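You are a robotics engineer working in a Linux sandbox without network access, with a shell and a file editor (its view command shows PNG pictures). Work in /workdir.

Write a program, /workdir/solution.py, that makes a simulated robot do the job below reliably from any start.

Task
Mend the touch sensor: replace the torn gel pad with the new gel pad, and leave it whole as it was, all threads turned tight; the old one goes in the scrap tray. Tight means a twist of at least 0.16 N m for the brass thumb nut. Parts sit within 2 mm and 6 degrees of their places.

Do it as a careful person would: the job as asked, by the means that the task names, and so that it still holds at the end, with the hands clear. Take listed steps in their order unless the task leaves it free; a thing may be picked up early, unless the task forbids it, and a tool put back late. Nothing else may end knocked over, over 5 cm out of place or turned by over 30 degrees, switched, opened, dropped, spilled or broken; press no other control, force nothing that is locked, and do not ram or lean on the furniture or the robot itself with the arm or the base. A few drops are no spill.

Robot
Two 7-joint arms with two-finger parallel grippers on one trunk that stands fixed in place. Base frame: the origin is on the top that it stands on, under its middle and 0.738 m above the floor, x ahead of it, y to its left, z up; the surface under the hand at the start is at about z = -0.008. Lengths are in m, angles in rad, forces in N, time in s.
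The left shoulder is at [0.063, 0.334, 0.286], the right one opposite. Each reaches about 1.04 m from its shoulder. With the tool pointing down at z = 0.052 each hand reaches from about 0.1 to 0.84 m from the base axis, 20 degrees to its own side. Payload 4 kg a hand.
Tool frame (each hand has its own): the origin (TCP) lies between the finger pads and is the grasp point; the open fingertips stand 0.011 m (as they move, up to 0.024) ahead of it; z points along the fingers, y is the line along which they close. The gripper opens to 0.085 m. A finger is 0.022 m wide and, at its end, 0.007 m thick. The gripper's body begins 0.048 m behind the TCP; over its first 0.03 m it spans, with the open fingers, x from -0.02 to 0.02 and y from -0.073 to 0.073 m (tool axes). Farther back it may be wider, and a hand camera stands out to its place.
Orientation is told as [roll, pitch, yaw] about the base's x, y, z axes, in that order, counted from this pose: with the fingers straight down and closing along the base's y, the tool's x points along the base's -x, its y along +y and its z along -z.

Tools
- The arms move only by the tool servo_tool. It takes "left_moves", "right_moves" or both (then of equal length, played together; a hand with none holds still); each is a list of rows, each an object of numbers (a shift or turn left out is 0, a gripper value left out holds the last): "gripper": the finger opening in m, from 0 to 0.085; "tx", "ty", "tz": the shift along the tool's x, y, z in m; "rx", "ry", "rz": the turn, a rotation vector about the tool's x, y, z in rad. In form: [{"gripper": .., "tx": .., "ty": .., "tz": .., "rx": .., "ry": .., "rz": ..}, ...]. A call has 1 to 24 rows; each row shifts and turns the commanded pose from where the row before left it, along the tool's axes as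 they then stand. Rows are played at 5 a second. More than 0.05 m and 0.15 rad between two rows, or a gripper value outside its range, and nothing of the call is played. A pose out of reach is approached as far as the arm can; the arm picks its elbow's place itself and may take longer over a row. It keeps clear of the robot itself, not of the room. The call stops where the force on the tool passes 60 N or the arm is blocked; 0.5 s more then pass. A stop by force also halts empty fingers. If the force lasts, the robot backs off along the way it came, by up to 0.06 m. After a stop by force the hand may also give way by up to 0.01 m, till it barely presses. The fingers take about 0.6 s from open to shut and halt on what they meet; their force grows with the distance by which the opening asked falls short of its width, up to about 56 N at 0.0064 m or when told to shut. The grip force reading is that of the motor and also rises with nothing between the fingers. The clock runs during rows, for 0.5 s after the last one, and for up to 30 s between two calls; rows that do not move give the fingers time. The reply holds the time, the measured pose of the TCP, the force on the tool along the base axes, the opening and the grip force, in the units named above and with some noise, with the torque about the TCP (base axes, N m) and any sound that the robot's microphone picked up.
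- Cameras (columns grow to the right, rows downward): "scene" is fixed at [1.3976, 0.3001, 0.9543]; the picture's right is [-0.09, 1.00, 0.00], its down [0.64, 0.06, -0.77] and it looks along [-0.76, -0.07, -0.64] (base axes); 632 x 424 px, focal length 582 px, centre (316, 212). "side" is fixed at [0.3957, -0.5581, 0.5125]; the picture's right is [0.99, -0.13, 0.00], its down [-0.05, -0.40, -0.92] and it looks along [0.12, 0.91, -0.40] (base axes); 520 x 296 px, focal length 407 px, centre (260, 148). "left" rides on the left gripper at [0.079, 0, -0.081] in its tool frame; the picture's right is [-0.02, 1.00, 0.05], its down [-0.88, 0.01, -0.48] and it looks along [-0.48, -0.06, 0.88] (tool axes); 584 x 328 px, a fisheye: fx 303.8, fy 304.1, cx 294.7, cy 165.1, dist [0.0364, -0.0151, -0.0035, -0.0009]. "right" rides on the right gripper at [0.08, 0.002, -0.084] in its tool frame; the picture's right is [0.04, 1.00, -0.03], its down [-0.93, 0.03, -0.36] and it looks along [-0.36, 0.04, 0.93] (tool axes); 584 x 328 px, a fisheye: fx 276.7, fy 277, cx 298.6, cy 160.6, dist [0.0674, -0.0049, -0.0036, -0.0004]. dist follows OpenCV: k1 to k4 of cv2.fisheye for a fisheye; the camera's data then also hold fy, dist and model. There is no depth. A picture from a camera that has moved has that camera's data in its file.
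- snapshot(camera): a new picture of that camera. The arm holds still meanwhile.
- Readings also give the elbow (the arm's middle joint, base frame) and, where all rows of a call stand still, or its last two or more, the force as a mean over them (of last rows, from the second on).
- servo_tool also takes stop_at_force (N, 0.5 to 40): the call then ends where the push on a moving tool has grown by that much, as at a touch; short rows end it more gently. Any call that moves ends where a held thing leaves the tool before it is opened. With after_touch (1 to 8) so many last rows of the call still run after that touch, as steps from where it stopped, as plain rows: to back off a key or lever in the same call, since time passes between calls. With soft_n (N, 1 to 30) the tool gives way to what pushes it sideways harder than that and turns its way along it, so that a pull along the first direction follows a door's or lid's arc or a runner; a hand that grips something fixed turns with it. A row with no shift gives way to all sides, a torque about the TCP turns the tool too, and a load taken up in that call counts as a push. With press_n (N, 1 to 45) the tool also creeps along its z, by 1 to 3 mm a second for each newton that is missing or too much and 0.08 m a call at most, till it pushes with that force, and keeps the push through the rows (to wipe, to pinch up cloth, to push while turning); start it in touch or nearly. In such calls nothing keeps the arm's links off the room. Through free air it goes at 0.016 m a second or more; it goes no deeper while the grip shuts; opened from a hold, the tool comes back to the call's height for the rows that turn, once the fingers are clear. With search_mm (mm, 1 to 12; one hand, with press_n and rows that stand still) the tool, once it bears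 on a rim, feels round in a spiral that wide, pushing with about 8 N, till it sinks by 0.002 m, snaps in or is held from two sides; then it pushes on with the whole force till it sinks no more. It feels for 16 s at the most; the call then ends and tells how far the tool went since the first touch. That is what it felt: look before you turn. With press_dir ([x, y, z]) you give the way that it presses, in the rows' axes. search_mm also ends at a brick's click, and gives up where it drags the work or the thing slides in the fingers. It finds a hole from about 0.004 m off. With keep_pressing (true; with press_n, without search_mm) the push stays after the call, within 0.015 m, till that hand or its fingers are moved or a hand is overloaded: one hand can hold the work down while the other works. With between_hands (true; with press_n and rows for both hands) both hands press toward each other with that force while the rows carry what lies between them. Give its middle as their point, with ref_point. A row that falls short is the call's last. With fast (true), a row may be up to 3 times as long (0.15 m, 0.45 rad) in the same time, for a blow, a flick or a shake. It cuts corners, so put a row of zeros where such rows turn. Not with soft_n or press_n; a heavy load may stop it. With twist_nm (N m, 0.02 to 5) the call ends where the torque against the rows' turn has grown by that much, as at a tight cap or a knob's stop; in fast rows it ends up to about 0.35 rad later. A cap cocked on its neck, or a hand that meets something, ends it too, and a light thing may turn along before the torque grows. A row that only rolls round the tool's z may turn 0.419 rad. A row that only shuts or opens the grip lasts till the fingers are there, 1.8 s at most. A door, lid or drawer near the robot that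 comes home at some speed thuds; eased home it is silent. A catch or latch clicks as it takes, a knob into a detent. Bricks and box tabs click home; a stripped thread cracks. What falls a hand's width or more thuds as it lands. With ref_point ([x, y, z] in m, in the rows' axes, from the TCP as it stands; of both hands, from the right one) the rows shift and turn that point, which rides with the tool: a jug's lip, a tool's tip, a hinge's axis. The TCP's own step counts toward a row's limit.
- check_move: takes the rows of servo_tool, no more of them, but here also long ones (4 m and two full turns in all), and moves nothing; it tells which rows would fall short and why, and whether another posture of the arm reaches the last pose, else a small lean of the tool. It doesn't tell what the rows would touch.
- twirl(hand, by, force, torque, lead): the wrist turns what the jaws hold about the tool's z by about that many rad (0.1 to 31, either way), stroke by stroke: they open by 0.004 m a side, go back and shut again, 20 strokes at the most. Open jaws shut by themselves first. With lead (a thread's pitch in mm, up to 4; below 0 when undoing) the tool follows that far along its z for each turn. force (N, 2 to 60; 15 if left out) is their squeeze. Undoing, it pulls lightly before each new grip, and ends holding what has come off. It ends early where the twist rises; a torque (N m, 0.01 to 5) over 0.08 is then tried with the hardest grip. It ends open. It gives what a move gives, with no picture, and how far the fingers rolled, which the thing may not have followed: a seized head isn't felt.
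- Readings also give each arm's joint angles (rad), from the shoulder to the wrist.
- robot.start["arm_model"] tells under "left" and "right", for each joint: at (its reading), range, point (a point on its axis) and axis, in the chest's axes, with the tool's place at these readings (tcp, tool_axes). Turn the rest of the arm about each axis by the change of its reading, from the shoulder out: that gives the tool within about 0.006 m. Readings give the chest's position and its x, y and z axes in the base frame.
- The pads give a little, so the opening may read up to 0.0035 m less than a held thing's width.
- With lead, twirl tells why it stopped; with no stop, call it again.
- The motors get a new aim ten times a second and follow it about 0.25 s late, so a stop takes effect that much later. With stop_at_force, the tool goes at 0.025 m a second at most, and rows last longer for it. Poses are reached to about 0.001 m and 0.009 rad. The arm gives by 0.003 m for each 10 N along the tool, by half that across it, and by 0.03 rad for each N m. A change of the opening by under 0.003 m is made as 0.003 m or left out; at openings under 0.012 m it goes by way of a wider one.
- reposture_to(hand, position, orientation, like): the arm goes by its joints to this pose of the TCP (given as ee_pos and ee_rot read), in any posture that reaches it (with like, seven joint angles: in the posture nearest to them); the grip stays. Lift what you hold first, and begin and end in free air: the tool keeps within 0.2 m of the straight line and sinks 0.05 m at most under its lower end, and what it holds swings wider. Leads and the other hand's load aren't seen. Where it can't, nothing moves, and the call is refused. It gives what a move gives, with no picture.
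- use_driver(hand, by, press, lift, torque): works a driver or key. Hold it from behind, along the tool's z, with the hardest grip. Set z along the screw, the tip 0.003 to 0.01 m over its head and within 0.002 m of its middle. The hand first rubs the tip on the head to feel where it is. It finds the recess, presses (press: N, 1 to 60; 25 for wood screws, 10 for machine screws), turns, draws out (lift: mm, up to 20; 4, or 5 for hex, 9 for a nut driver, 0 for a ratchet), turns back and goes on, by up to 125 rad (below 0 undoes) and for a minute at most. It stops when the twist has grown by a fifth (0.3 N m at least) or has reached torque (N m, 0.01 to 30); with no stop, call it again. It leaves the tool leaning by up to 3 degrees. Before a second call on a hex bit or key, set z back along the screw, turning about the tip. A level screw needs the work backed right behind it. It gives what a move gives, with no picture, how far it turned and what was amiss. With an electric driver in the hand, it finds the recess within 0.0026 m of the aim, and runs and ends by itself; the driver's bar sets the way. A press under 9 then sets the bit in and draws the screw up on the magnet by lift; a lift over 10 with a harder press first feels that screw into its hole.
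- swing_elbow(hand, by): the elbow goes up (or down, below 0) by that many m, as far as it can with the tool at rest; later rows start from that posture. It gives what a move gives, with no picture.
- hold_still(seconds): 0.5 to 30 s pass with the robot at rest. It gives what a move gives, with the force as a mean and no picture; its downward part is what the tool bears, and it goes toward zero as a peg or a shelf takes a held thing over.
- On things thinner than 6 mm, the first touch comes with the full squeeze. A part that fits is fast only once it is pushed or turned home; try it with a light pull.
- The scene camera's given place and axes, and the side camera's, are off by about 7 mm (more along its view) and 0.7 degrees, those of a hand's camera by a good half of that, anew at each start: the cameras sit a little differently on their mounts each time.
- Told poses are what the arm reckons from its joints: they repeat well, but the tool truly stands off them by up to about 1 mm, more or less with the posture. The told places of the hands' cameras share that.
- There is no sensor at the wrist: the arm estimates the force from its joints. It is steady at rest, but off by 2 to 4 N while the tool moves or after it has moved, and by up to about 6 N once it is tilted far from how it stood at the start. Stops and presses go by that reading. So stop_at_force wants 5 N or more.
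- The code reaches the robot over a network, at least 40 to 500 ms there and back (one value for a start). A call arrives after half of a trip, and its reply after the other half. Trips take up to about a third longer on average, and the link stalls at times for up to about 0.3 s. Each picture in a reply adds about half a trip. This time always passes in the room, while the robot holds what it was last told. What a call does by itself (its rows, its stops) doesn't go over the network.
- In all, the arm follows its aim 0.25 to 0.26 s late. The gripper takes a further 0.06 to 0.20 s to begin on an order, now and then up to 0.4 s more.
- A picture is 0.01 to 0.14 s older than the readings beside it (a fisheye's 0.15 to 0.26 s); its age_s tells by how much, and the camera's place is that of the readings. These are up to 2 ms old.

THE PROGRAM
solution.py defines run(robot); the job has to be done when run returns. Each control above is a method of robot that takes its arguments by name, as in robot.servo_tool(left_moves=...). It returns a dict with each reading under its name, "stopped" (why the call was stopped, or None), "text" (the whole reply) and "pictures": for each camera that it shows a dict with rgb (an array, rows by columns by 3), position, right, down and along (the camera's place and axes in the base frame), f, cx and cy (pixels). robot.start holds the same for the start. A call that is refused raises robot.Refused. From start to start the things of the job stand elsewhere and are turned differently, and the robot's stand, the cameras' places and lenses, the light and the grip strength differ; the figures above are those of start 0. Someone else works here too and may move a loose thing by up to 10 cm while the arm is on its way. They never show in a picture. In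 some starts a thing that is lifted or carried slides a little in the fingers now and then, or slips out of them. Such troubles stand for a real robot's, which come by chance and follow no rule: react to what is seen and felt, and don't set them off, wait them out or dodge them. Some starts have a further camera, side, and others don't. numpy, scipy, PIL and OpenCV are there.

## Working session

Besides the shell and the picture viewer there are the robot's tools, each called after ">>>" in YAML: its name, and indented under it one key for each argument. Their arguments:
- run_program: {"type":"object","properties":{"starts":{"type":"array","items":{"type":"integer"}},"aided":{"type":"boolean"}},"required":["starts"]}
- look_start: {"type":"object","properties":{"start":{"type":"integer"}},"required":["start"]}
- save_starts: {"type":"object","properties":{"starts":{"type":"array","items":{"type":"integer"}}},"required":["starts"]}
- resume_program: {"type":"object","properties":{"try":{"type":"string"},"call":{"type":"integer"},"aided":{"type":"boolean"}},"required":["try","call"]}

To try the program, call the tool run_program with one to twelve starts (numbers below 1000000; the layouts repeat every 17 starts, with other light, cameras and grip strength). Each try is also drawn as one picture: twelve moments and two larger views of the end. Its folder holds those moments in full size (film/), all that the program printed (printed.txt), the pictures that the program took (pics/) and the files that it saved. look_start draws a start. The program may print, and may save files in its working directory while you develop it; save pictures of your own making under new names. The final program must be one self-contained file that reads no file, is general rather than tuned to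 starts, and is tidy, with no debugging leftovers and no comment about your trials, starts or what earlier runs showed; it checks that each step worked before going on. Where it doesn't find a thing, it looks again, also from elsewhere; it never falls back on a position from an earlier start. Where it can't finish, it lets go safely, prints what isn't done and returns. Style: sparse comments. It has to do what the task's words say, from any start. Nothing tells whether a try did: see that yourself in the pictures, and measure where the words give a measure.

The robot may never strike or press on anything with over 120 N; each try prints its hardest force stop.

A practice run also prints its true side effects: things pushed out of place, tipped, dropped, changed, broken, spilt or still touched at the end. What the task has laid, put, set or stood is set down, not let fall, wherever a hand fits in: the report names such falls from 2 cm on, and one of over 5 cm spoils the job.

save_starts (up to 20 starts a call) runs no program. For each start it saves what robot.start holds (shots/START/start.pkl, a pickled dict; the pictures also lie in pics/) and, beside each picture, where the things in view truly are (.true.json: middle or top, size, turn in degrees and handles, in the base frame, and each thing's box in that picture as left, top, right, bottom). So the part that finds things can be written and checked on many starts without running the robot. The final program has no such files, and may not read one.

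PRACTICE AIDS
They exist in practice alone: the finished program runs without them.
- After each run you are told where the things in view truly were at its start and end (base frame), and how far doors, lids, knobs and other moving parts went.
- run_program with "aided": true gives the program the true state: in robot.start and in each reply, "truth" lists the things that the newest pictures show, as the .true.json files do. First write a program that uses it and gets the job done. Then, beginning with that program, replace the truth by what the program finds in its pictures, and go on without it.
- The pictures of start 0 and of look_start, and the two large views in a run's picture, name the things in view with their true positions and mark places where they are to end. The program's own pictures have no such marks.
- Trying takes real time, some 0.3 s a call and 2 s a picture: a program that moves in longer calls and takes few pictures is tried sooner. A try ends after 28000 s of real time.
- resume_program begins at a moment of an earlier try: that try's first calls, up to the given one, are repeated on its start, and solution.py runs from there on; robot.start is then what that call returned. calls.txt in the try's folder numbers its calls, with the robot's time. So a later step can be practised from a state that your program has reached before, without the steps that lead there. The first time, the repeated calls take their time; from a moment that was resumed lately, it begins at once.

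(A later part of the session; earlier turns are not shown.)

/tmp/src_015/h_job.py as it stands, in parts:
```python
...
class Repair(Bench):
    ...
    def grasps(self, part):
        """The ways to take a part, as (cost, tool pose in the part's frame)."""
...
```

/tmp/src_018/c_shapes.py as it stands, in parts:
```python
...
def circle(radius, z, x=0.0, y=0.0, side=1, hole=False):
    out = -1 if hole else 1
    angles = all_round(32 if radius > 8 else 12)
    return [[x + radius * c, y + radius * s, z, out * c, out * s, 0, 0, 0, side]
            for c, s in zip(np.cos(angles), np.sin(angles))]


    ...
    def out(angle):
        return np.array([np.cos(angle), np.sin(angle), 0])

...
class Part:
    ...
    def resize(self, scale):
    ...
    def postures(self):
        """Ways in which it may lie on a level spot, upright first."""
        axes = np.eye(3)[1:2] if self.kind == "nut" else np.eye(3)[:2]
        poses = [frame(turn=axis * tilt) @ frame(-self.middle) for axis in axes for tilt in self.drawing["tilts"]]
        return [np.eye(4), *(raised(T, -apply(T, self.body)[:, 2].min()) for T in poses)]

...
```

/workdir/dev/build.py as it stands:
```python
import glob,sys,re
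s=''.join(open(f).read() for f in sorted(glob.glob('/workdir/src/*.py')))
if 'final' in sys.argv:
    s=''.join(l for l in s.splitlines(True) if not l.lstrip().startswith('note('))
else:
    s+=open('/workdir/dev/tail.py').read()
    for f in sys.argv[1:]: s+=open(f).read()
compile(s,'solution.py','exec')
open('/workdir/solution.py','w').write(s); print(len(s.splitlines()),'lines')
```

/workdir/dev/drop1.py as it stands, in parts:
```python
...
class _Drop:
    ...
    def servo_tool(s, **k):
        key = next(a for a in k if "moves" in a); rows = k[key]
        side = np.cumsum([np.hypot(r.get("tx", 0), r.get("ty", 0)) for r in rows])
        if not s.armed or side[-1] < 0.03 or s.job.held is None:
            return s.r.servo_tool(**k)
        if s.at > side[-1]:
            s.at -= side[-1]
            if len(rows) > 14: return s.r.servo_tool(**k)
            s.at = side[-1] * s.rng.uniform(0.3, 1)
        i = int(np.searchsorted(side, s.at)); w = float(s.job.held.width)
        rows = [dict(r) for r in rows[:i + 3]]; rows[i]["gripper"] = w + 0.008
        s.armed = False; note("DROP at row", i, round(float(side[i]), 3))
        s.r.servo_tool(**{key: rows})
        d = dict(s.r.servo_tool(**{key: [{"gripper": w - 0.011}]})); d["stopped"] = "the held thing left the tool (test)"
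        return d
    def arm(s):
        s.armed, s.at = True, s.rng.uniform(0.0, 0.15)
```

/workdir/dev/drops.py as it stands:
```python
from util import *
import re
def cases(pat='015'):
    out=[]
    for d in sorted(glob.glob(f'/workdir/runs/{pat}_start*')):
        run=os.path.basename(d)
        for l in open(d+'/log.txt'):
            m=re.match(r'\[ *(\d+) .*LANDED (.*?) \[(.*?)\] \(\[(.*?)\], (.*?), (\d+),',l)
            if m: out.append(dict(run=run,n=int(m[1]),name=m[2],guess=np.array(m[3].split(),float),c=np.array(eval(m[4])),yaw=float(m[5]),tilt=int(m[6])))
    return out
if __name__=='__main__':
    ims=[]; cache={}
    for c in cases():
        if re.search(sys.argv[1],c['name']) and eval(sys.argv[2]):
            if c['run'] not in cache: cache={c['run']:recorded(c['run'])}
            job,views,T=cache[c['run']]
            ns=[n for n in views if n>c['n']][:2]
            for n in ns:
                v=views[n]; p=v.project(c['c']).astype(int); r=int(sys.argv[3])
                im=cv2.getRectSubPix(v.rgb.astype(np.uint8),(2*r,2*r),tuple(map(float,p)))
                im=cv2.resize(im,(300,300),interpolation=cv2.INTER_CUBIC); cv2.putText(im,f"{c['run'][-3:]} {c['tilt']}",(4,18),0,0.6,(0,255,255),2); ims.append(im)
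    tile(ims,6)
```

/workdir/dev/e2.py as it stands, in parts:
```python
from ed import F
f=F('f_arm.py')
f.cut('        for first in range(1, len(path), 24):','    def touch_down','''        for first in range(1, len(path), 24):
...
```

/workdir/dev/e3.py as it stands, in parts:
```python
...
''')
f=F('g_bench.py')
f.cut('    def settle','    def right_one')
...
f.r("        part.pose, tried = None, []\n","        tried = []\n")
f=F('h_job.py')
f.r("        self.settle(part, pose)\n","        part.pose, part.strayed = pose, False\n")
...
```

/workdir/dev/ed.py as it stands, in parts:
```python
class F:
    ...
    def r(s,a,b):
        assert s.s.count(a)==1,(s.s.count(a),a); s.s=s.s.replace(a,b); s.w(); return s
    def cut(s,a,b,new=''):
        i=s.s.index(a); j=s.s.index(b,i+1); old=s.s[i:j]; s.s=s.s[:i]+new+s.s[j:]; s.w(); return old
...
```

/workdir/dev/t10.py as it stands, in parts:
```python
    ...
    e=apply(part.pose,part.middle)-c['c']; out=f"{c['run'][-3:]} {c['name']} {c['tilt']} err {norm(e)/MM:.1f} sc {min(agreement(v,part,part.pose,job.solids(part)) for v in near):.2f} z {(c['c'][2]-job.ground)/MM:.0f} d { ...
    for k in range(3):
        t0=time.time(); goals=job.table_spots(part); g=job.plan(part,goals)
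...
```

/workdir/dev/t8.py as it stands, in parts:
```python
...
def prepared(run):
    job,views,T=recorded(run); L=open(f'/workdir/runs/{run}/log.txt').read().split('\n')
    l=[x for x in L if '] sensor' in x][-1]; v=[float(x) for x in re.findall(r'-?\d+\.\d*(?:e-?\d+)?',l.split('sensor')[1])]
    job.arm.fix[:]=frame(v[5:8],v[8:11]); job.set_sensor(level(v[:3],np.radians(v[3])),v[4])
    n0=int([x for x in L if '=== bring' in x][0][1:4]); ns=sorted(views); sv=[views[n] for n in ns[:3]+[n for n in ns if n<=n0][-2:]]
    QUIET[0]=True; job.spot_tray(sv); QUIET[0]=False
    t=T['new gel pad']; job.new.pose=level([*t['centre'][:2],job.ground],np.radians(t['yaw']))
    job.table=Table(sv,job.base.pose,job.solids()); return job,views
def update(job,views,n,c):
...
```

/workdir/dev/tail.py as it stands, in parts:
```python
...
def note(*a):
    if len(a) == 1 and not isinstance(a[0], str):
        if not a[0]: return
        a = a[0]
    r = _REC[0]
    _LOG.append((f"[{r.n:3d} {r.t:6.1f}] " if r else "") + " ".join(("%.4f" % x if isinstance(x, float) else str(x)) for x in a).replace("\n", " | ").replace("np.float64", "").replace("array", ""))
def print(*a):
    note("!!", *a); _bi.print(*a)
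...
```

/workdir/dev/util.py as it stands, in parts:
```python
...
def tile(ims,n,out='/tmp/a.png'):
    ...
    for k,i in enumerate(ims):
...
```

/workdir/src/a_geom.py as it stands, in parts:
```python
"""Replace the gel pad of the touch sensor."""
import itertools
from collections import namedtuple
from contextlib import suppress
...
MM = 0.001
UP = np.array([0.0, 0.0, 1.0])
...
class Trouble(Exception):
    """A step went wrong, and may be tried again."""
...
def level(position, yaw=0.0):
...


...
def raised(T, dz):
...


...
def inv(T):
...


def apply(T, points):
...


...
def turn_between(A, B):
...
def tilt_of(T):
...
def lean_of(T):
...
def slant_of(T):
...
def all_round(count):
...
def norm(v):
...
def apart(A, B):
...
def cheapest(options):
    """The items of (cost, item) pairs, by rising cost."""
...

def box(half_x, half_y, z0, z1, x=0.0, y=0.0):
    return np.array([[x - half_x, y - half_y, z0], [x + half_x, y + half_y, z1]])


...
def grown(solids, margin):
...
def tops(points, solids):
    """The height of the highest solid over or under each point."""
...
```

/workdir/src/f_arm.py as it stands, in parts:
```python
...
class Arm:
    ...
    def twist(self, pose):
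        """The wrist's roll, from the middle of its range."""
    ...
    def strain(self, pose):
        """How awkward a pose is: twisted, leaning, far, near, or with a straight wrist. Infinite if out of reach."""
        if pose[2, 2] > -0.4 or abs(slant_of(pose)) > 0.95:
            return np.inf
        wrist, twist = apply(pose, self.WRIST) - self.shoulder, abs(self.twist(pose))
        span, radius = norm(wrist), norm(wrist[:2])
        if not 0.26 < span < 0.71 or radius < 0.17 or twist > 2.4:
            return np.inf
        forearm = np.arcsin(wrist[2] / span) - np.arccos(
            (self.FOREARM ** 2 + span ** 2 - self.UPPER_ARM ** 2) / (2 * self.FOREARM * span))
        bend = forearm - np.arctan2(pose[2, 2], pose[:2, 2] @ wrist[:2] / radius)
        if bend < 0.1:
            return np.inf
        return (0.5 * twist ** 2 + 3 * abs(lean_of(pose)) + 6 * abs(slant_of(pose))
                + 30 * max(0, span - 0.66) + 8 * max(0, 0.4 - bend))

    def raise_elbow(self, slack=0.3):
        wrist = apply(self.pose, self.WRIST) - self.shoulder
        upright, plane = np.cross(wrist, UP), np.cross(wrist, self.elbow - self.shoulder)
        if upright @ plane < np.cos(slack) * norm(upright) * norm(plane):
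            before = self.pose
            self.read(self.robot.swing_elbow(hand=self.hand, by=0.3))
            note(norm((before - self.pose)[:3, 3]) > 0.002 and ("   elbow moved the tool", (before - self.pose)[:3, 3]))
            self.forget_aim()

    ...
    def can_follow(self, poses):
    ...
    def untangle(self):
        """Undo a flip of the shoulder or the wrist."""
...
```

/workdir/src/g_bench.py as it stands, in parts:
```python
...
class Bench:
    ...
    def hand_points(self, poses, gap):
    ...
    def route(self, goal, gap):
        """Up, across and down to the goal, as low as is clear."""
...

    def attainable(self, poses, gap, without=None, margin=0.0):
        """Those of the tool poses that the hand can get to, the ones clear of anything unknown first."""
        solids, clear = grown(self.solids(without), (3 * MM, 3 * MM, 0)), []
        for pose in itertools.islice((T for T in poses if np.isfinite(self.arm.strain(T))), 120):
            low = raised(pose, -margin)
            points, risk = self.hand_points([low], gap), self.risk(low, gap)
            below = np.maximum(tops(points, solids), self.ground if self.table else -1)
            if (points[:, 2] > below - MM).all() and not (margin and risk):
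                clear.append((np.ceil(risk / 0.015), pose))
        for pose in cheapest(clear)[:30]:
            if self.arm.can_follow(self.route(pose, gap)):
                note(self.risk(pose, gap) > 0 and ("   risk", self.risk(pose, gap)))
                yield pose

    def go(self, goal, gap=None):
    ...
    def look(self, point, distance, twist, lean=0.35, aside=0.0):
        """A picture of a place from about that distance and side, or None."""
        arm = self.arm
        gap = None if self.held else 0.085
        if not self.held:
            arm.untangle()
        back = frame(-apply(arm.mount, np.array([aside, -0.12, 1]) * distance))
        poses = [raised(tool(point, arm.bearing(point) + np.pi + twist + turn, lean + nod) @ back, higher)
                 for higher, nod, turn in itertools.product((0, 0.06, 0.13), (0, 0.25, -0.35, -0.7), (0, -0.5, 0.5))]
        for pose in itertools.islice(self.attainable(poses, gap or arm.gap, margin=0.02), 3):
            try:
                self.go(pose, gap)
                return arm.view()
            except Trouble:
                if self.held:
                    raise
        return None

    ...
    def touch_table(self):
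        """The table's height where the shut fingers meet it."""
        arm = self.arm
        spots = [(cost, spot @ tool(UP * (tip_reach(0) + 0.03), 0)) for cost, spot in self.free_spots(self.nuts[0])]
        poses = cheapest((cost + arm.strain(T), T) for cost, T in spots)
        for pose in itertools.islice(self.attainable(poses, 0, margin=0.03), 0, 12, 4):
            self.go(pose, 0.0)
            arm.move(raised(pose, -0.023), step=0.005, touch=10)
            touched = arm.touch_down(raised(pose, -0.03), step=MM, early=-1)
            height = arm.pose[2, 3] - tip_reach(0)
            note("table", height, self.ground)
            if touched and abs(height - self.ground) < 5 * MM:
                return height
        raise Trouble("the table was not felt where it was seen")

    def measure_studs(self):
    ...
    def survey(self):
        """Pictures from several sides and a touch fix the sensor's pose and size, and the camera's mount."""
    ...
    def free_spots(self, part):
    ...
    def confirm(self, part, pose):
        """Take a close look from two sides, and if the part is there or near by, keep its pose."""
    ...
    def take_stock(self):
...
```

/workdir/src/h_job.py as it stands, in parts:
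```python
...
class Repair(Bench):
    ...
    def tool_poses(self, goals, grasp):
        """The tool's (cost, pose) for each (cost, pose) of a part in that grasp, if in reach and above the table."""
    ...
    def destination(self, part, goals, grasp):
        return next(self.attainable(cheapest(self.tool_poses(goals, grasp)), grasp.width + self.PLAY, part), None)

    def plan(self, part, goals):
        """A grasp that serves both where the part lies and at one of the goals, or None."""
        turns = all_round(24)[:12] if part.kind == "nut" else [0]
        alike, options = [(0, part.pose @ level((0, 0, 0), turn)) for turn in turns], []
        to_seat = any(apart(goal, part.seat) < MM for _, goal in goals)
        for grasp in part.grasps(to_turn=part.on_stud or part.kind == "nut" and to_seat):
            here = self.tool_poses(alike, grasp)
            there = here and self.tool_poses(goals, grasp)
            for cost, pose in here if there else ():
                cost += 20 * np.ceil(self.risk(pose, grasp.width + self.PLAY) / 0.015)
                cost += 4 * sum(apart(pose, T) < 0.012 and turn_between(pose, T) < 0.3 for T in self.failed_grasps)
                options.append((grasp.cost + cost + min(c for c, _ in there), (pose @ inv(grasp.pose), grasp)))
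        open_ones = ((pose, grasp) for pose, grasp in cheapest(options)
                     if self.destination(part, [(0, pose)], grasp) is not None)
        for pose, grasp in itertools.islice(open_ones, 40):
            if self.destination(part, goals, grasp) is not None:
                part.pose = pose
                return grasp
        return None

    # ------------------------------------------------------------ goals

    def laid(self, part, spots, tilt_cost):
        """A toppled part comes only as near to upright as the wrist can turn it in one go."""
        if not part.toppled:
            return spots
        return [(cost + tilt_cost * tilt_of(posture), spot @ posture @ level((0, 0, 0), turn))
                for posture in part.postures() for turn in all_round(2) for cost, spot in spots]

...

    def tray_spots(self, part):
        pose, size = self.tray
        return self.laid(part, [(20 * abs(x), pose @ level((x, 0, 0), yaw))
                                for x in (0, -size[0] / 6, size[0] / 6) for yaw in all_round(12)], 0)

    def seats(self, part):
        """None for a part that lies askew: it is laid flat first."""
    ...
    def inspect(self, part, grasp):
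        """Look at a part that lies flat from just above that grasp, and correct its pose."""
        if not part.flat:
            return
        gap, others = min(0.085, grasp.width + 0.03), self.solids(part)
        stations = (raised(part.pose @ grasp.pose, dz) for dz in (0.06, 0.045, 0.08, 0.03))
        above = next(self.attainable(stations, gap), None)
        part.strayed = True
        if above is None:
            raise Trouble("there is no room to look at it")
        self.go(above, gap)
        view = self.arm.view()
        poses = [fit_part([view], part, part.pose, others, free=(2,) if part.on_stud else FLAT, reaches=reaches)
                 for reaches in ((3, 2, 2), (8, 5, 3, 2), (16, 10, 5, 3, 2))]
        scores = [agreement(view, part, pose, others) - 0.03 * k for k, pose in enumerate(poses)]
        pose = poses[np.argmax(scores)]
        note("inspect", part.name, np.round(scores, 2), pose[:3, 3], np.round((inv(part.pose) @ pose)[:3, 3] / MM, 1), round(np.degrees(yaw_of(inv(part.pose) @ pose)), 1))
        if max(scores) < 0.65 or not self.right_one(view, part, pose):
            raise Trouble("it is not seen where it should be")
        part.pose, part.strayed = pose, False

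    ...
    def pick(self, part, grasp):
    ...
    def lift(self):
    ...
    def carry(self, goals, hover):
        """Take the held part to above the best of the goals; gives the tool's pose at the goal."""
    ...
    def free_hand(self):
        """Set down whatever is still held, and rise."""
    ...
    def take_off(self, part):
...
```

```bash
cd /workdir/dev && cp -r ../src /tmp/src_019 && cat > /tmp/e.py <<'EOF'
import sys; sys.path.insert(0,'/workdir/dev')
from ed import F
f=F('a_geom.py')
f.r('import itertools\n','import heapq\nimport itertools\n')
f.r('''def box(half_x''','''def best_first(options, extra):
    """(cost, item) pairs by rising cost, after adding an extra cost that is reckoned only as far as needed."""
    heap = [(cost, k, False, item) for k, (cost, item) in enumerate(options) if np.isfinite(cost)]
    heapq.heapify(heap)
    while heap and np.isfinite(heap[0][0]):
        cost, k, whole, item = heapq.heappop(heap)
        if whole:
            yield cost, item
        else:
            heapq.heappush(heap, (cost + extra(item), k, True, item))


def box(half_x''')
f=F('f_arm.py')
f.cut('''        bend = forearm - np.arctan2''','''    def raise_elbow''','''        out = np.array([*wrist[:2] / radius, 0])
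        along, under = np.cos(forearm) * out + np.sin(forearm) * UP, np.sin(forearm) * out - np.cos(forearm) * UP
        x, y, z = pose[:3, :3].T
        bend = np.arccos(min(1, along @ z))
        swivel, roll = np.abs(np.arctan2([out[0] * z[1] - out[1] * z[0], along @ y], [under @ z, along @ x]))
        if not 0.1 < bend < 1.95 or swivel > 1.2 + min(1, bend) or roll > 2.7:
            return np.inf
        return (0.5 * twist ** 2 + 3 * abs(lean_of(pose)) + 6 * abs(slant_of(pose)) + 2 * max(0, swivel - 1)
                + 30 * max(0, span - 0.66) + 8 * max(0, 0.4 - bend))

''')
f=F('g_bench.py')
f.cut('    def attainable(','    def go(','''    def clear_poses(self, options, gap, without=None, margin=0.0):
        """The (cost, tool pose) options that meet no known thing, the best first; nearing the unknown costs extra."""
        solids = grown(self.solids(without), (3 * MM, 3 * MM, 0))

        def extra(pose):
            low = raised(pose, -margin)
            points, risk = self.hand_points([low], gap), self.risk(low, gap)
            below = np.maximum(tops(points, solids), self.ground if self.table else -1)
            return np.inf if (points[:, 2] < below - MM).any() or margin and risk else 20 * np.ceil(risk / 0.015)

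        return best_first(options, extra)

    def attainable(self, options, gap, without=None, margin=0.0):
        """Those of the clear poses that the arm can get to."""
        for _, pose in itertools.islice(self.clear_poses(options, gap, without, margin), 30):
            if self.arm.can_follow(self.route(pose, gap)):
                note(self.risk(pose, gap) > 0 and ("   risk", self.risk(pose, gap)))
                yield pose

    def in_reach(self, poses):
        return [(0, pose) for pose in poses if np.isfinite(self.arm.strain(pose))]

''')
f.r("self.attainable(poses, gap or arm.gap, margin=0.02)","self.attainable(self.in_reach(poses), gap or arm.gap, margin=0.02)")
f.r("poses = cheapest((cost + arm.strain(T), T) for cost, T in spots)","poses = [(cost + arm.strain(T), T) for cost, T in spots]")
f=F('h_job.py')
f.r("self.attainable(cheapest(self.tool_poses(goals, grasp)), grasp.width + self.PLAY, part)","self.attainable(self.tool_poses(goals, grasp), grasp.width + self.PLAY, part)")
f.r("self.attainable(stations, gap)","self.attainable(self.in_reach(stations), gap)")
f.cut('''        for grasp in part.grasps(''','''    # ------------------------------------------------------------ goals''','''
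        def best(poses, grasp):
            return next(self.clear_poses(poses, grasp.width + self.PLAY, part), (np.inf, None))

        def tried(pose):
            return sum(apart(pose, T) < 0.012 and turn_between(pose, T) < 0.3 for T in self.failed_grasps)

        def detours(option):
            grasp, *ends = option
            return sum(best(poses, grasp)[0] - min(cost for cost, _ in poses) for poses in ends)

        for grasp in part.grasps(to_turn=part.on_stud or part.kind == "nut" and to_seat):
            here = [(cost + 4 * tried(pose), pose) for cost, pose in self.tool_poses(alike, grasp)]
            there = here and self.tool_poses(goals, grasp)
            if there:
                options.append((grasp.cost + min(c for c, _ in here) + min(c for c, _ in there), (grasp, here, there)))
        for _, (grasp, here, _) in itertools.islice(best_first(options, detours), 30):
            pose = next(self.attainable(here, grasp.width + self.PLAY, part), None)
            if pose is not None and self.destination(part, goals, grasp) is not None:
                part.pose = pose @ inv(grasp.pose)
                return grasp
        return None

''')
f.r('''        def best(poses, grasp):
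            return next(self.clear_poses(poses, grasp.width + self.PLAY, part), (np.inf, None))

''','')
f.r('''        def detours(option):
            grasp, *ends = option
            return sum(best(poses, grasp)[0] - min(cost for cost, _ in poses) for poses in ends)
''','''        def hindrance(option):
            grasp, *ends = option
            best = (next(self.clear_poses(end, grasp.width + self.PLAY, part), [np.inf])[0] for end in ends)
            return sum(best) - sum(map(least_cost, ends))
''')
f.r("grasp.cost + min(c for c, _ in here) + min(c for c, _ in there)","grasp.cost + least_cost(here) + least_cost(there)")
f.r("best_first(options, detours)","best_first(options, hindrance)")
f.cut('    def laid(','    def tray_spots','''    def laid(self, part, spots):
        if not part.toppled:
            return spots
        return [(cost, spot @ posture @ level((0, 0, 0), turn))
                for posture in part.postures() for turn in all_round(2) for cost, spot in spots]

    def table_spots(self, part):
        """A toppled part that the wrist cannot right in one go is best laid with its top away from the shoulder."""
        def awkwardness(pose):
            away = (pose[:3, 3] - self.arm.shoulder)[:2]
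            return 50 * tilt_of(pose) + (tilt_of(pose) > 0.8) * (40 - 3 * pose[:2, 2] @ away / norm(away))

        return [(cost + awkwardness(pose), pose) for cost, pose in self.laid(part, self.free_spots(part))]

''')
f.r("for yaw in all_round(12)], 0)","for yaw in all_round(12)])")
f=F('a_geom.py')
f.r('''def best_first(''','''def least_cost(options):
    return min(cost for cost, _ in options)


def best_first(''')
EOF
python3 /tmp/e.py; python3 build.py; python3 lint.py; time python3 t10.py . "c['tilt']>8"
```

```text
1695 lines
107 first thumb nut 90 err 0.8 sc 0.78 z 11 d 0.07 | tilt 90 w15 lean -0.00 sl 0.00 -> -0.00 -0.00 tw -0.9 (5s) => 90 | tilt 90 w22 lean -0.52 sl 0.00 -> 1.05 0.00 tw -2.0 (5s) => 0
107 second thumb nut 90 err 2.4 sc 0.57 z 12 d 0.24 | tilt 90 w22 lean -0.52 sl 0.00 -> 0.70 0.00 tw 1.8 (5s) => 20
107 clamp plate 180 err 0.7 sc 1.00 z 4 d 0.14 | tilt 0 w52 lean -0.00 sl -0.00 -> 0.00 0.00 tw -0.1 (1s) => 0
107 light ring 14 err 0.4 sc 0.93 z 11 d 0.06 | tilt 15 w28 lean -0.26 sl 0.00 -> 0.00 0.00 tw 0.0 (1s) => 0
108 clamp plate 11 err 0.9 sc 0.98 z 8 d 0.10 | tilt 11 w48 lean -0.40 sl 0.20 -> -0.40 0.00 tw 0.8 (1s) => 0
108 light ring 167 err 1.5 sc 0.93 z 13 d 0.09 | tilt 13 w26 lean 0.20 sl 0.10 -> 0.00 0.00 tw -0.0 (2s) => 0
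108 torn gel pad 111 err 0.7 sc 0.89 z 15 d 0.23 | tilt 110 w41 lean 0.36 sl -0.01 -> -0.67 -0.00 tw 1.2 (2s) => 52 | tilt 52 w41 lean -0.64 sl 0.00 -> 0.26 0.00 tw -0.0 (3s) => 0
108 dust hood 53 not confirmed
110 first thumb nut 180 err 1.0 sc 0.85 z 8 d 0.16 | tilt 180 w21 lean 0.79 sl -0.00 -> -0.51 0.00 tw -1.9 (2s) => 106 | tilt 106 w21 lean -0.28 sl 0.00 -> 0.00 0.00 tw 0.1 (4s) => 90 | tilt 90 w21 lean 0.00 sl 0.00 -> 0.00 0.00 tw 0.1 (5s) => 90
110 second thumb nut 180 err 1.5 sc 0.81 z 8 d 0.13 | tilt 180 w21 lean -0.00 sl -0.00 -> -0.00 0.00 tw -0.2 (2s) => 180 | tilt 180 w21 lean 0.79 sl 0.00 -> -0.51 0.00 tw 1.9 (2s) => 106 | tilt 106 w21 lean -0.28 sl 0.00 -> 0.00 0.00 tw 0.1 (4s) => 90
110 dust hood 144 err 19.8 sc 0.98 z 32 d 0.25 | tilt 36 NO GRASP
111 first thumb nut 90 err 2.7 sc 0.78 z 11 d 0.20 | tilt 105 NO GRASP
111 clamp plate 168 err 0.9 sc 0.98 z 9 d 0.10 | tilt 12 w49 lean 0.20 sl -0.20 -> 0.20 0.00 tw 1.0 (1s) => 0
111 dust hood 165 not confirmed
112 first thumb nut 90 err 0.6 sc 0.65 z 12 d 0.19 | tilt 90 w24 lean 0.52 sl -0.00 -> -0.70 -0.00 tw 0.4 (5s) => 20
113 clamp plate 11 err 0.6 sc 0.99 z 9 d 0.08 | tilt 11 w50 lean -0.40 sl 0.19 -> -0.40 0.00 tw -0.7 (1s) => 0
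115 second thumb nut 180 err 0.5 sc 0.84 z 8 d 0.10 | tilt 180 w24 lean -0.00 sl -0.00 -> -0.00 -0.00 tw -0.4 (3s) => 180 | tilt 180 w24 lean 1.05 sl -0.00 -> -0.52 0.00 tw -1.5 (2s) => 90 | tilt 90 w24 lean 0.52 sl 0.00 -> -0.70 0.00 tw 0.3 (4s) => 20
115 clamp plate 57 err 1.4 sc 0.93 z 26 d 0.09 | tilt 58 w34 lean 0.60 sl 0.01 -> -0.40 0.00 tw -0.1 (1s) => 0
115 light ring 36 not confirmed
117 torn gel pad 180 err 1.1 sc 0.94 z 14 d 0.14 | tilt 180 w35 lean -0.26 sl -0.00 -> 0.94 0.00 tw 2.0 (6s) => 111 | tilt 111 w35 lean 0.37 sl -0.00 -> -0.67 0.00 tw 1.7 (7s) => 52 | tilt 52 w35 lean -0.11 sl 0.00 -> 0.79 0.00 tw 1.9 (3s) => 0
117 new gel pad 132 err 1.7 sc 0.92 z 20 d 0.11 | tilt 132 w46 lean -0.20 sl 0.00 -> 0.52 0.00 tw 1.0 (6s) => 90 | tilt 90 w46 lean -0.00 sl 0.00 -> 1.12 0.00 tw 2.0 (3s) => 26
118 light ring 174 err 0.7 sc 0.81 z 10 d 0.12 | tilt 0 w50 lean 0.00 sl 0.00 -> 0.00 0.00 tw -0.1 (1s) => 0
118 torn gel pad 90 err 1.9 sc 0.87 z 23 d 0.16 | tilt 90 w33 lean -0.26 sl 0.00 -> 0.86 0.00 tw 1.5 (4s) => 26
118 new gel pad 180 err 1.4 sc 0.81 z 13 d 0.08 | tilt 180 w42 lean -0.52 sl 0.00 -> 1.05 0.00 tw 1.4 (7s) => 90 | tilt 90 w42 lean -0.26 sl 0.00 -> 0.86 0.00 tw 1.4 (3s) => 26
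118 dust hood 39 not confirmed
real	3m36.707s
user	3m34.207s
sys	0m1.594s
```

```bash
cd /workdir/dev && cat > t14.py <<'EOF'
from t8 import *
c=[c for c in cases() if c['run'].endswith(sys.argv[1]) and c['name']==sys.argv[2]][0]
job,views=prepared(c['run']); part=update(job,views,c['n'],c); near=[views[n] for n in sorted(views) if n>c['n']][:2]
QUIET[0]=True; job.looks=lambda *a:near; job.arm.can_follow=lambda p:True
job.confirm(part,level(c['c']-part.middle))
for k in range(int(sys.argv[3])):
    goals=job.table_spots(part); g=job.plan(part,goals); part.pose=job.destination(part,goals,g)@inv(g.pose)
print(part.pose, job.base.pose[:3,3], job.arm.shoulder, part.scale)
goals=job.table_spots(part)
for g in part.grasps(False):
    if g.width<0.018: continue
    here=job.tool_poses([(0,part.pose@level((0,0,0),t)) for t in all_round(24)[:12]],g)
    if not here: continue
    there=job.tool_poses(goals,g)
    if not there: continue
    h=min(here,key=lambda x:x[0]); t=min(there,key=lambda x:x[0])
    if t[0]>100 and len(sys.argv)<5: continue
    H=next(job.clear_poses(here,g.width+job.PLAY,part),[np.inf])[0]; Tt=next(job.clear_poses(there,g.width+job.PLAY,part),[np.inf])[0]
    print(round(g.cost,1),'here',round(h[0],1),round(H,1),round(lean_of(h[1]),2),round(job.arm.twist(h[1]),1),'there',round(t[0],1),round(Tt,1),round(lean_of(t[1]),2),round(np.degrees(tilt_of(t[1]@inv(g.pose)))))
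hz=job.table.hazard; im=np.dstack([np.clip(hz/0.29*255,0,255)]*3); im[tops(job.table.grid,job.solids())>-0.5]=(255,0,0)
for p in (part.pose[:3,3],job.arm.shoulder):
    j,i=((p-job.table.grid[0,0])[:2]/0.005).astype(int); cv2.circle(im,(j,i),3,(0,255,0),-1)
tile([cv2.resize(im[::-1],None,fx=2,fy=2)],1)
EOF
python3 t14.py 110 "first thumb nut" 2 | head -40
```

```text
[[ 0.     -0.1024  0.9947  0.6141]
 [ 0.      0.9947  0.1024  0.3453]
 [-1.      0.      0.      0.0055]
 [ 0.      0.      0.      1.    ]] [ 0.5463  0.421  -0.005 ] [0.0598 0.3299 0.2858] 0.9625
0.3 here 0.8 0.8 -0.26 0.1 there 22.6 116.9 0.96 20
4.0 here 0.8 20.8 -0.26 0.1 there 22.6 117.0 0.96 20
4.2 here 0.8 20.8 -0.26 0.1 there 22.6 117.0 0.96 20
4.3 here 0.8 20.8 -0.26 0.1 there 22.6 117.0 0.96 20
```

View /tmp/a.png

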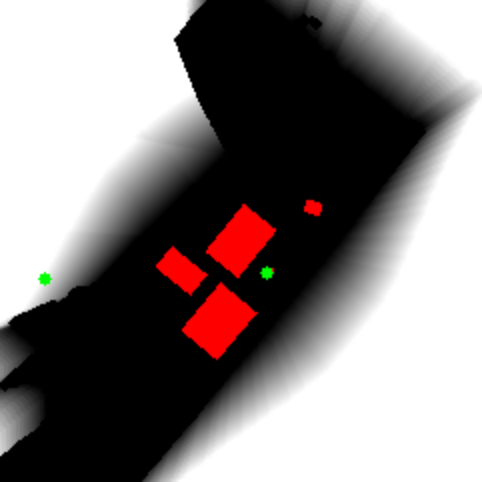

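```bash
cd /workdir/dev && cat > /tmp/e.py <<'EOF'
import sys; sys.path.insert(0,'/workdir/dev')
from ed import F
f=F('g_bench.py')
f.r('''            total = costs + 100 * np.maximum(0, 0.032 - margin) + 100 * (margin < 0.015)
''','''            total = costs + 100 * np.maximum(0, 0.032 - margin) + 100 * (margin < 0.015)
            total += 30 * np.maximum(0, 0.13 - margin) * part.toppled
''')
f.r("2 ** np.arange(9) - 1","2 ** np.arange(10) - 1")
f=F('c_shapes.py')
f.r('''return self.kind in ("nut", "pad") and tilt_of(self.pose) > 0.8''','''return self.kind in ("nut", "pad") and tilt_of(self.pose) > 0.8''')
EOF
python3 /tmp/e.py; sed -i 's/range(3):/range(5):/' t10.py; (python3 t10.py nut "c['tilt']>8" > /tmp/o1 & python3 t10.py pad "c['tilt']>8" > /tmp/o2; wait); cat /tmp/o1 /tmp/o2; python3 t14.py 111 "first thumb nut" 0 all | head -20
```

```text
107 first thumb nut 90 err 0.8 sc 0.78 z 11 d 0.07 | tilt 90 w15 lean -0.00 sl 0.00 -> -0.00 -0.00 tw -0.8 (5s) => 90 | tilt 90 w22 lean -0.26 sl 0.00 -> 0.96 0.00 tw -2.0 (5s) => 20
107 second thumb nut 90 err 2.4 sc 0.57 z 12 d 0.24 | tilt 90 w22 lean -0.52 sl 0.00 -> 0.70 0.00 tw -1.1 (5s) => 20
110 first thumb nut 180 err 1.0 sc 0.85 z 8 d 0.16 | tilt 180 w21 lean 0.79 sl -0.00 -> -0.51 0.00 tw 1.2 (1s) => 106 | tilt 106 w21 lean -0.54 sl 0.00 -> 0.96 0.00 tw 2.4 (3s) => 20
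110 second thumb nut 180 err 1.5 sc 0.81 z 8 d 0.13 | tilt 180 w21 lean -0.26 sl -0.00 -> 1.03 0.00 tw 1.6 (1s) => 106 | tilt 106 w21 lean -0.54 sl 0.00 -> 0.96 0.00 tw 1.6 (3s) => 20
111 first thumb nut 90 err 2.7 sc 0.78 z 11 d 0.20 | tilt 105 NO GRASP
112 first thumb nut 90 err 0.6 sc 0.65 z 12 d 0.19 | tilt 90 w24 lean 0.52 sl -0.00 -> -0.70 -0.00 tw -0.3 (5s) => 20
115 second thumb nut 180 err 0.5 sc 0.84 z 8 d 0.10 | tilt 180 w24 lean -0.00 sl -0.00 -> -0.00 -0.00 tw -0.0 (3s) => 180 | tilt 180 w24 lean -0.52 sl -0.00 -> 1.05 0.00 tw 1.4 (2s) => 90 | tilt 90 w24 lean -0.52 sl 0.00 -> 0.70 0.00 tw -1.8 (6s) => 20
108 torn gel pad 111 err 0.7 sc 0.89 z 15 d 0.23 | tilt 110 w41 lean 0.36 sl -0.01 -> -0.67 -0.00 tw 1.2 (2s) => 52 | tilt 52 w41 lean -0.64 sl 0.00 -> 0.26 0.00 tw -1.0 (4s) => 0
117 torn gel pad 180 err 1.1 sc 0.94 z 14 d 0.14 | tilt 180 w46 lean -0.52 sl -0.00 -> 1.05 0.00 tw 1.6 (7s) => 90 | tilt 90 w46 lean 0.00 sl 0.00 -> 1.12 0.00 tw 1.5 (3s) => 26
117 new gel pad 132 err 1.7 sc 0.92 z 20 d 0.11 | tilt 132 w46 lean -0.20 sl 0.00 -> 0.52 0.00 tw 0.9 (6s) => 90 | tilt 90 w46 lean -0.00 sl 0.00 -> 1.12 0.00 tw 2.0 (3s) => 26
118 torn gel pad 90 err 1.9 sc 0.87 z 23 d 0.16 | tilt 90 w33 lean -0.26 sl 0.00 -> 0.86 0.00 tw 2.3 (2s) => 26
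118 new gel pad 180 err 1.4 sc 0.81 z 13 d 0.08 | tilt 180 w42 lean -0.52 sl 0.00 -> 1.05 0.00 tw 1.4 (8s) => 90 | tilt 90 w42 lean 0.26 sl 0.00 -> 0.93 0.00 tw 1.3 (3s) => 52 | tilt 52 w42 lean 0.41 sl 0.00 -> 0.86 0.00 tw 2.3 (2s) => 26
[[-0.2462  0.21    0.9462  0.5776]
 [ 0.0529  0.9777 -0.2032  0.1569]
 [-0.9678  0.     -0.2518  0.0048]
 [ 0.      0.      0.      1.    ]] [ 0.6511  0.3447 -0.0096] [0.06   0.3301 0.2859] 0.9423
0.1 here 2.3 inf -0.26 0.0 there 118.5 118.5 0.0 90
0.3 here 2.3 inf -0.26 0.0 there 118.5 118.5 0.0 90
0.0 here 1.5 inf -0.0 0.0 there 122.1 122.1 0.26 90
0.1 here 1.5 inf -0.0 0.0 there 122.1 122.1 0.26 90
0.3 here 1.5 inf -0.0 0.0 there 122.0 122.0 0.26 90
0.1 here 2.7 inf 0.26 0.0 there 123.5 123.5 0.52 90
0.3 here 2.7 inf 0.26 0.0 there 123.5 123.5 0.52 90
4.3 here 2.3 inf -0.26 0.0 there 118.4 118.4 0.0 90
4.0 here 1.5 inf -0.0 0.0 there 122.0 122.0 0.26 90
4.1 here 1.5 inf -0.0 0.0 there 122.0 122.0 0.26 90
4.3 here 1.5 inf -0.0 0.0 there 121.9 121.9 0.26 90
4.1 here 2.6 inf 0.26 0.0 there 123.5 123.5 0.52 90
4.3 here 2.6 inf 0.26 0.0 there 123.5 123.5 0.52 90
4.1 here 4.5 inf -0.52 0.0 there 118.7 118.7 -0.26 90
4.3 here 4.5 inf -0.52 0.0 there 118.7 118.7 -0.26 90
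4.1 here 2.3 inf -0.26 0.0 there 118.5 118.5 0.0 90
```

```bash
cd /workdir/dev && sed -i 's/s.job.held.width/s.job.grasp.width/' drop1.py && cat > drop3.py <<'EOF'


def _truth(robot, name):
    for _, _, d in robot.calls[::-1]:
        t = [(t["centre"], t["tilt"]) for t in d.get("truth") or [] if t["name"] == name and "centre" in t]
        if t: return t
def _run(robot):
    d = _Drop(robot); job = d.job = Repair(d)
    job.survey(); job.take_off(job.hood); job.measure_studs(); job.take_off(job.nuts[0])
    def drop(part):
        job.lift(); d.arm(); d.at = d.rng.uniform(0.01, 0.07)
        job.carry(job.seats(part), 0.045)
        d.armed = False
        raise Trouble("not dropped")
    dead = set()
    for part in [job.nuts[0], job.new] * 4:
        if part in dead or _time.time() - _T0 > 1700: continue
        note("=== drop", part.name)
        name = "brass thumb nut" if part.kind == "nut" else part.name
        try:
            try:
                job.take_stock(); job.arm.untangle()
                grasp = job.plan(part, job.seats(part)); job.inspect(part, grasp); job.pick(part, grasp); drop(part)
            except Trouble as e:
                print(e); job.free_hand()
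            job.take_stock()
            print("LANDED", part.name, apply(part.pose, part.middle), round(np.degrees(tilt_of(part.pose))), _truth(robot, name))
            job.take_off(part)
            print("RECOVERED", part.name, _truth(robot, name))
        except Lost as e:
            print("LOST", e, _truth(robot, name)); dead.add(part); part.strayed = False; job.free_hand()
EOF
python3 build.py /workdir/dev/drop1.py /workdir/dev/drop3.py
```

```text
1753 lines
```

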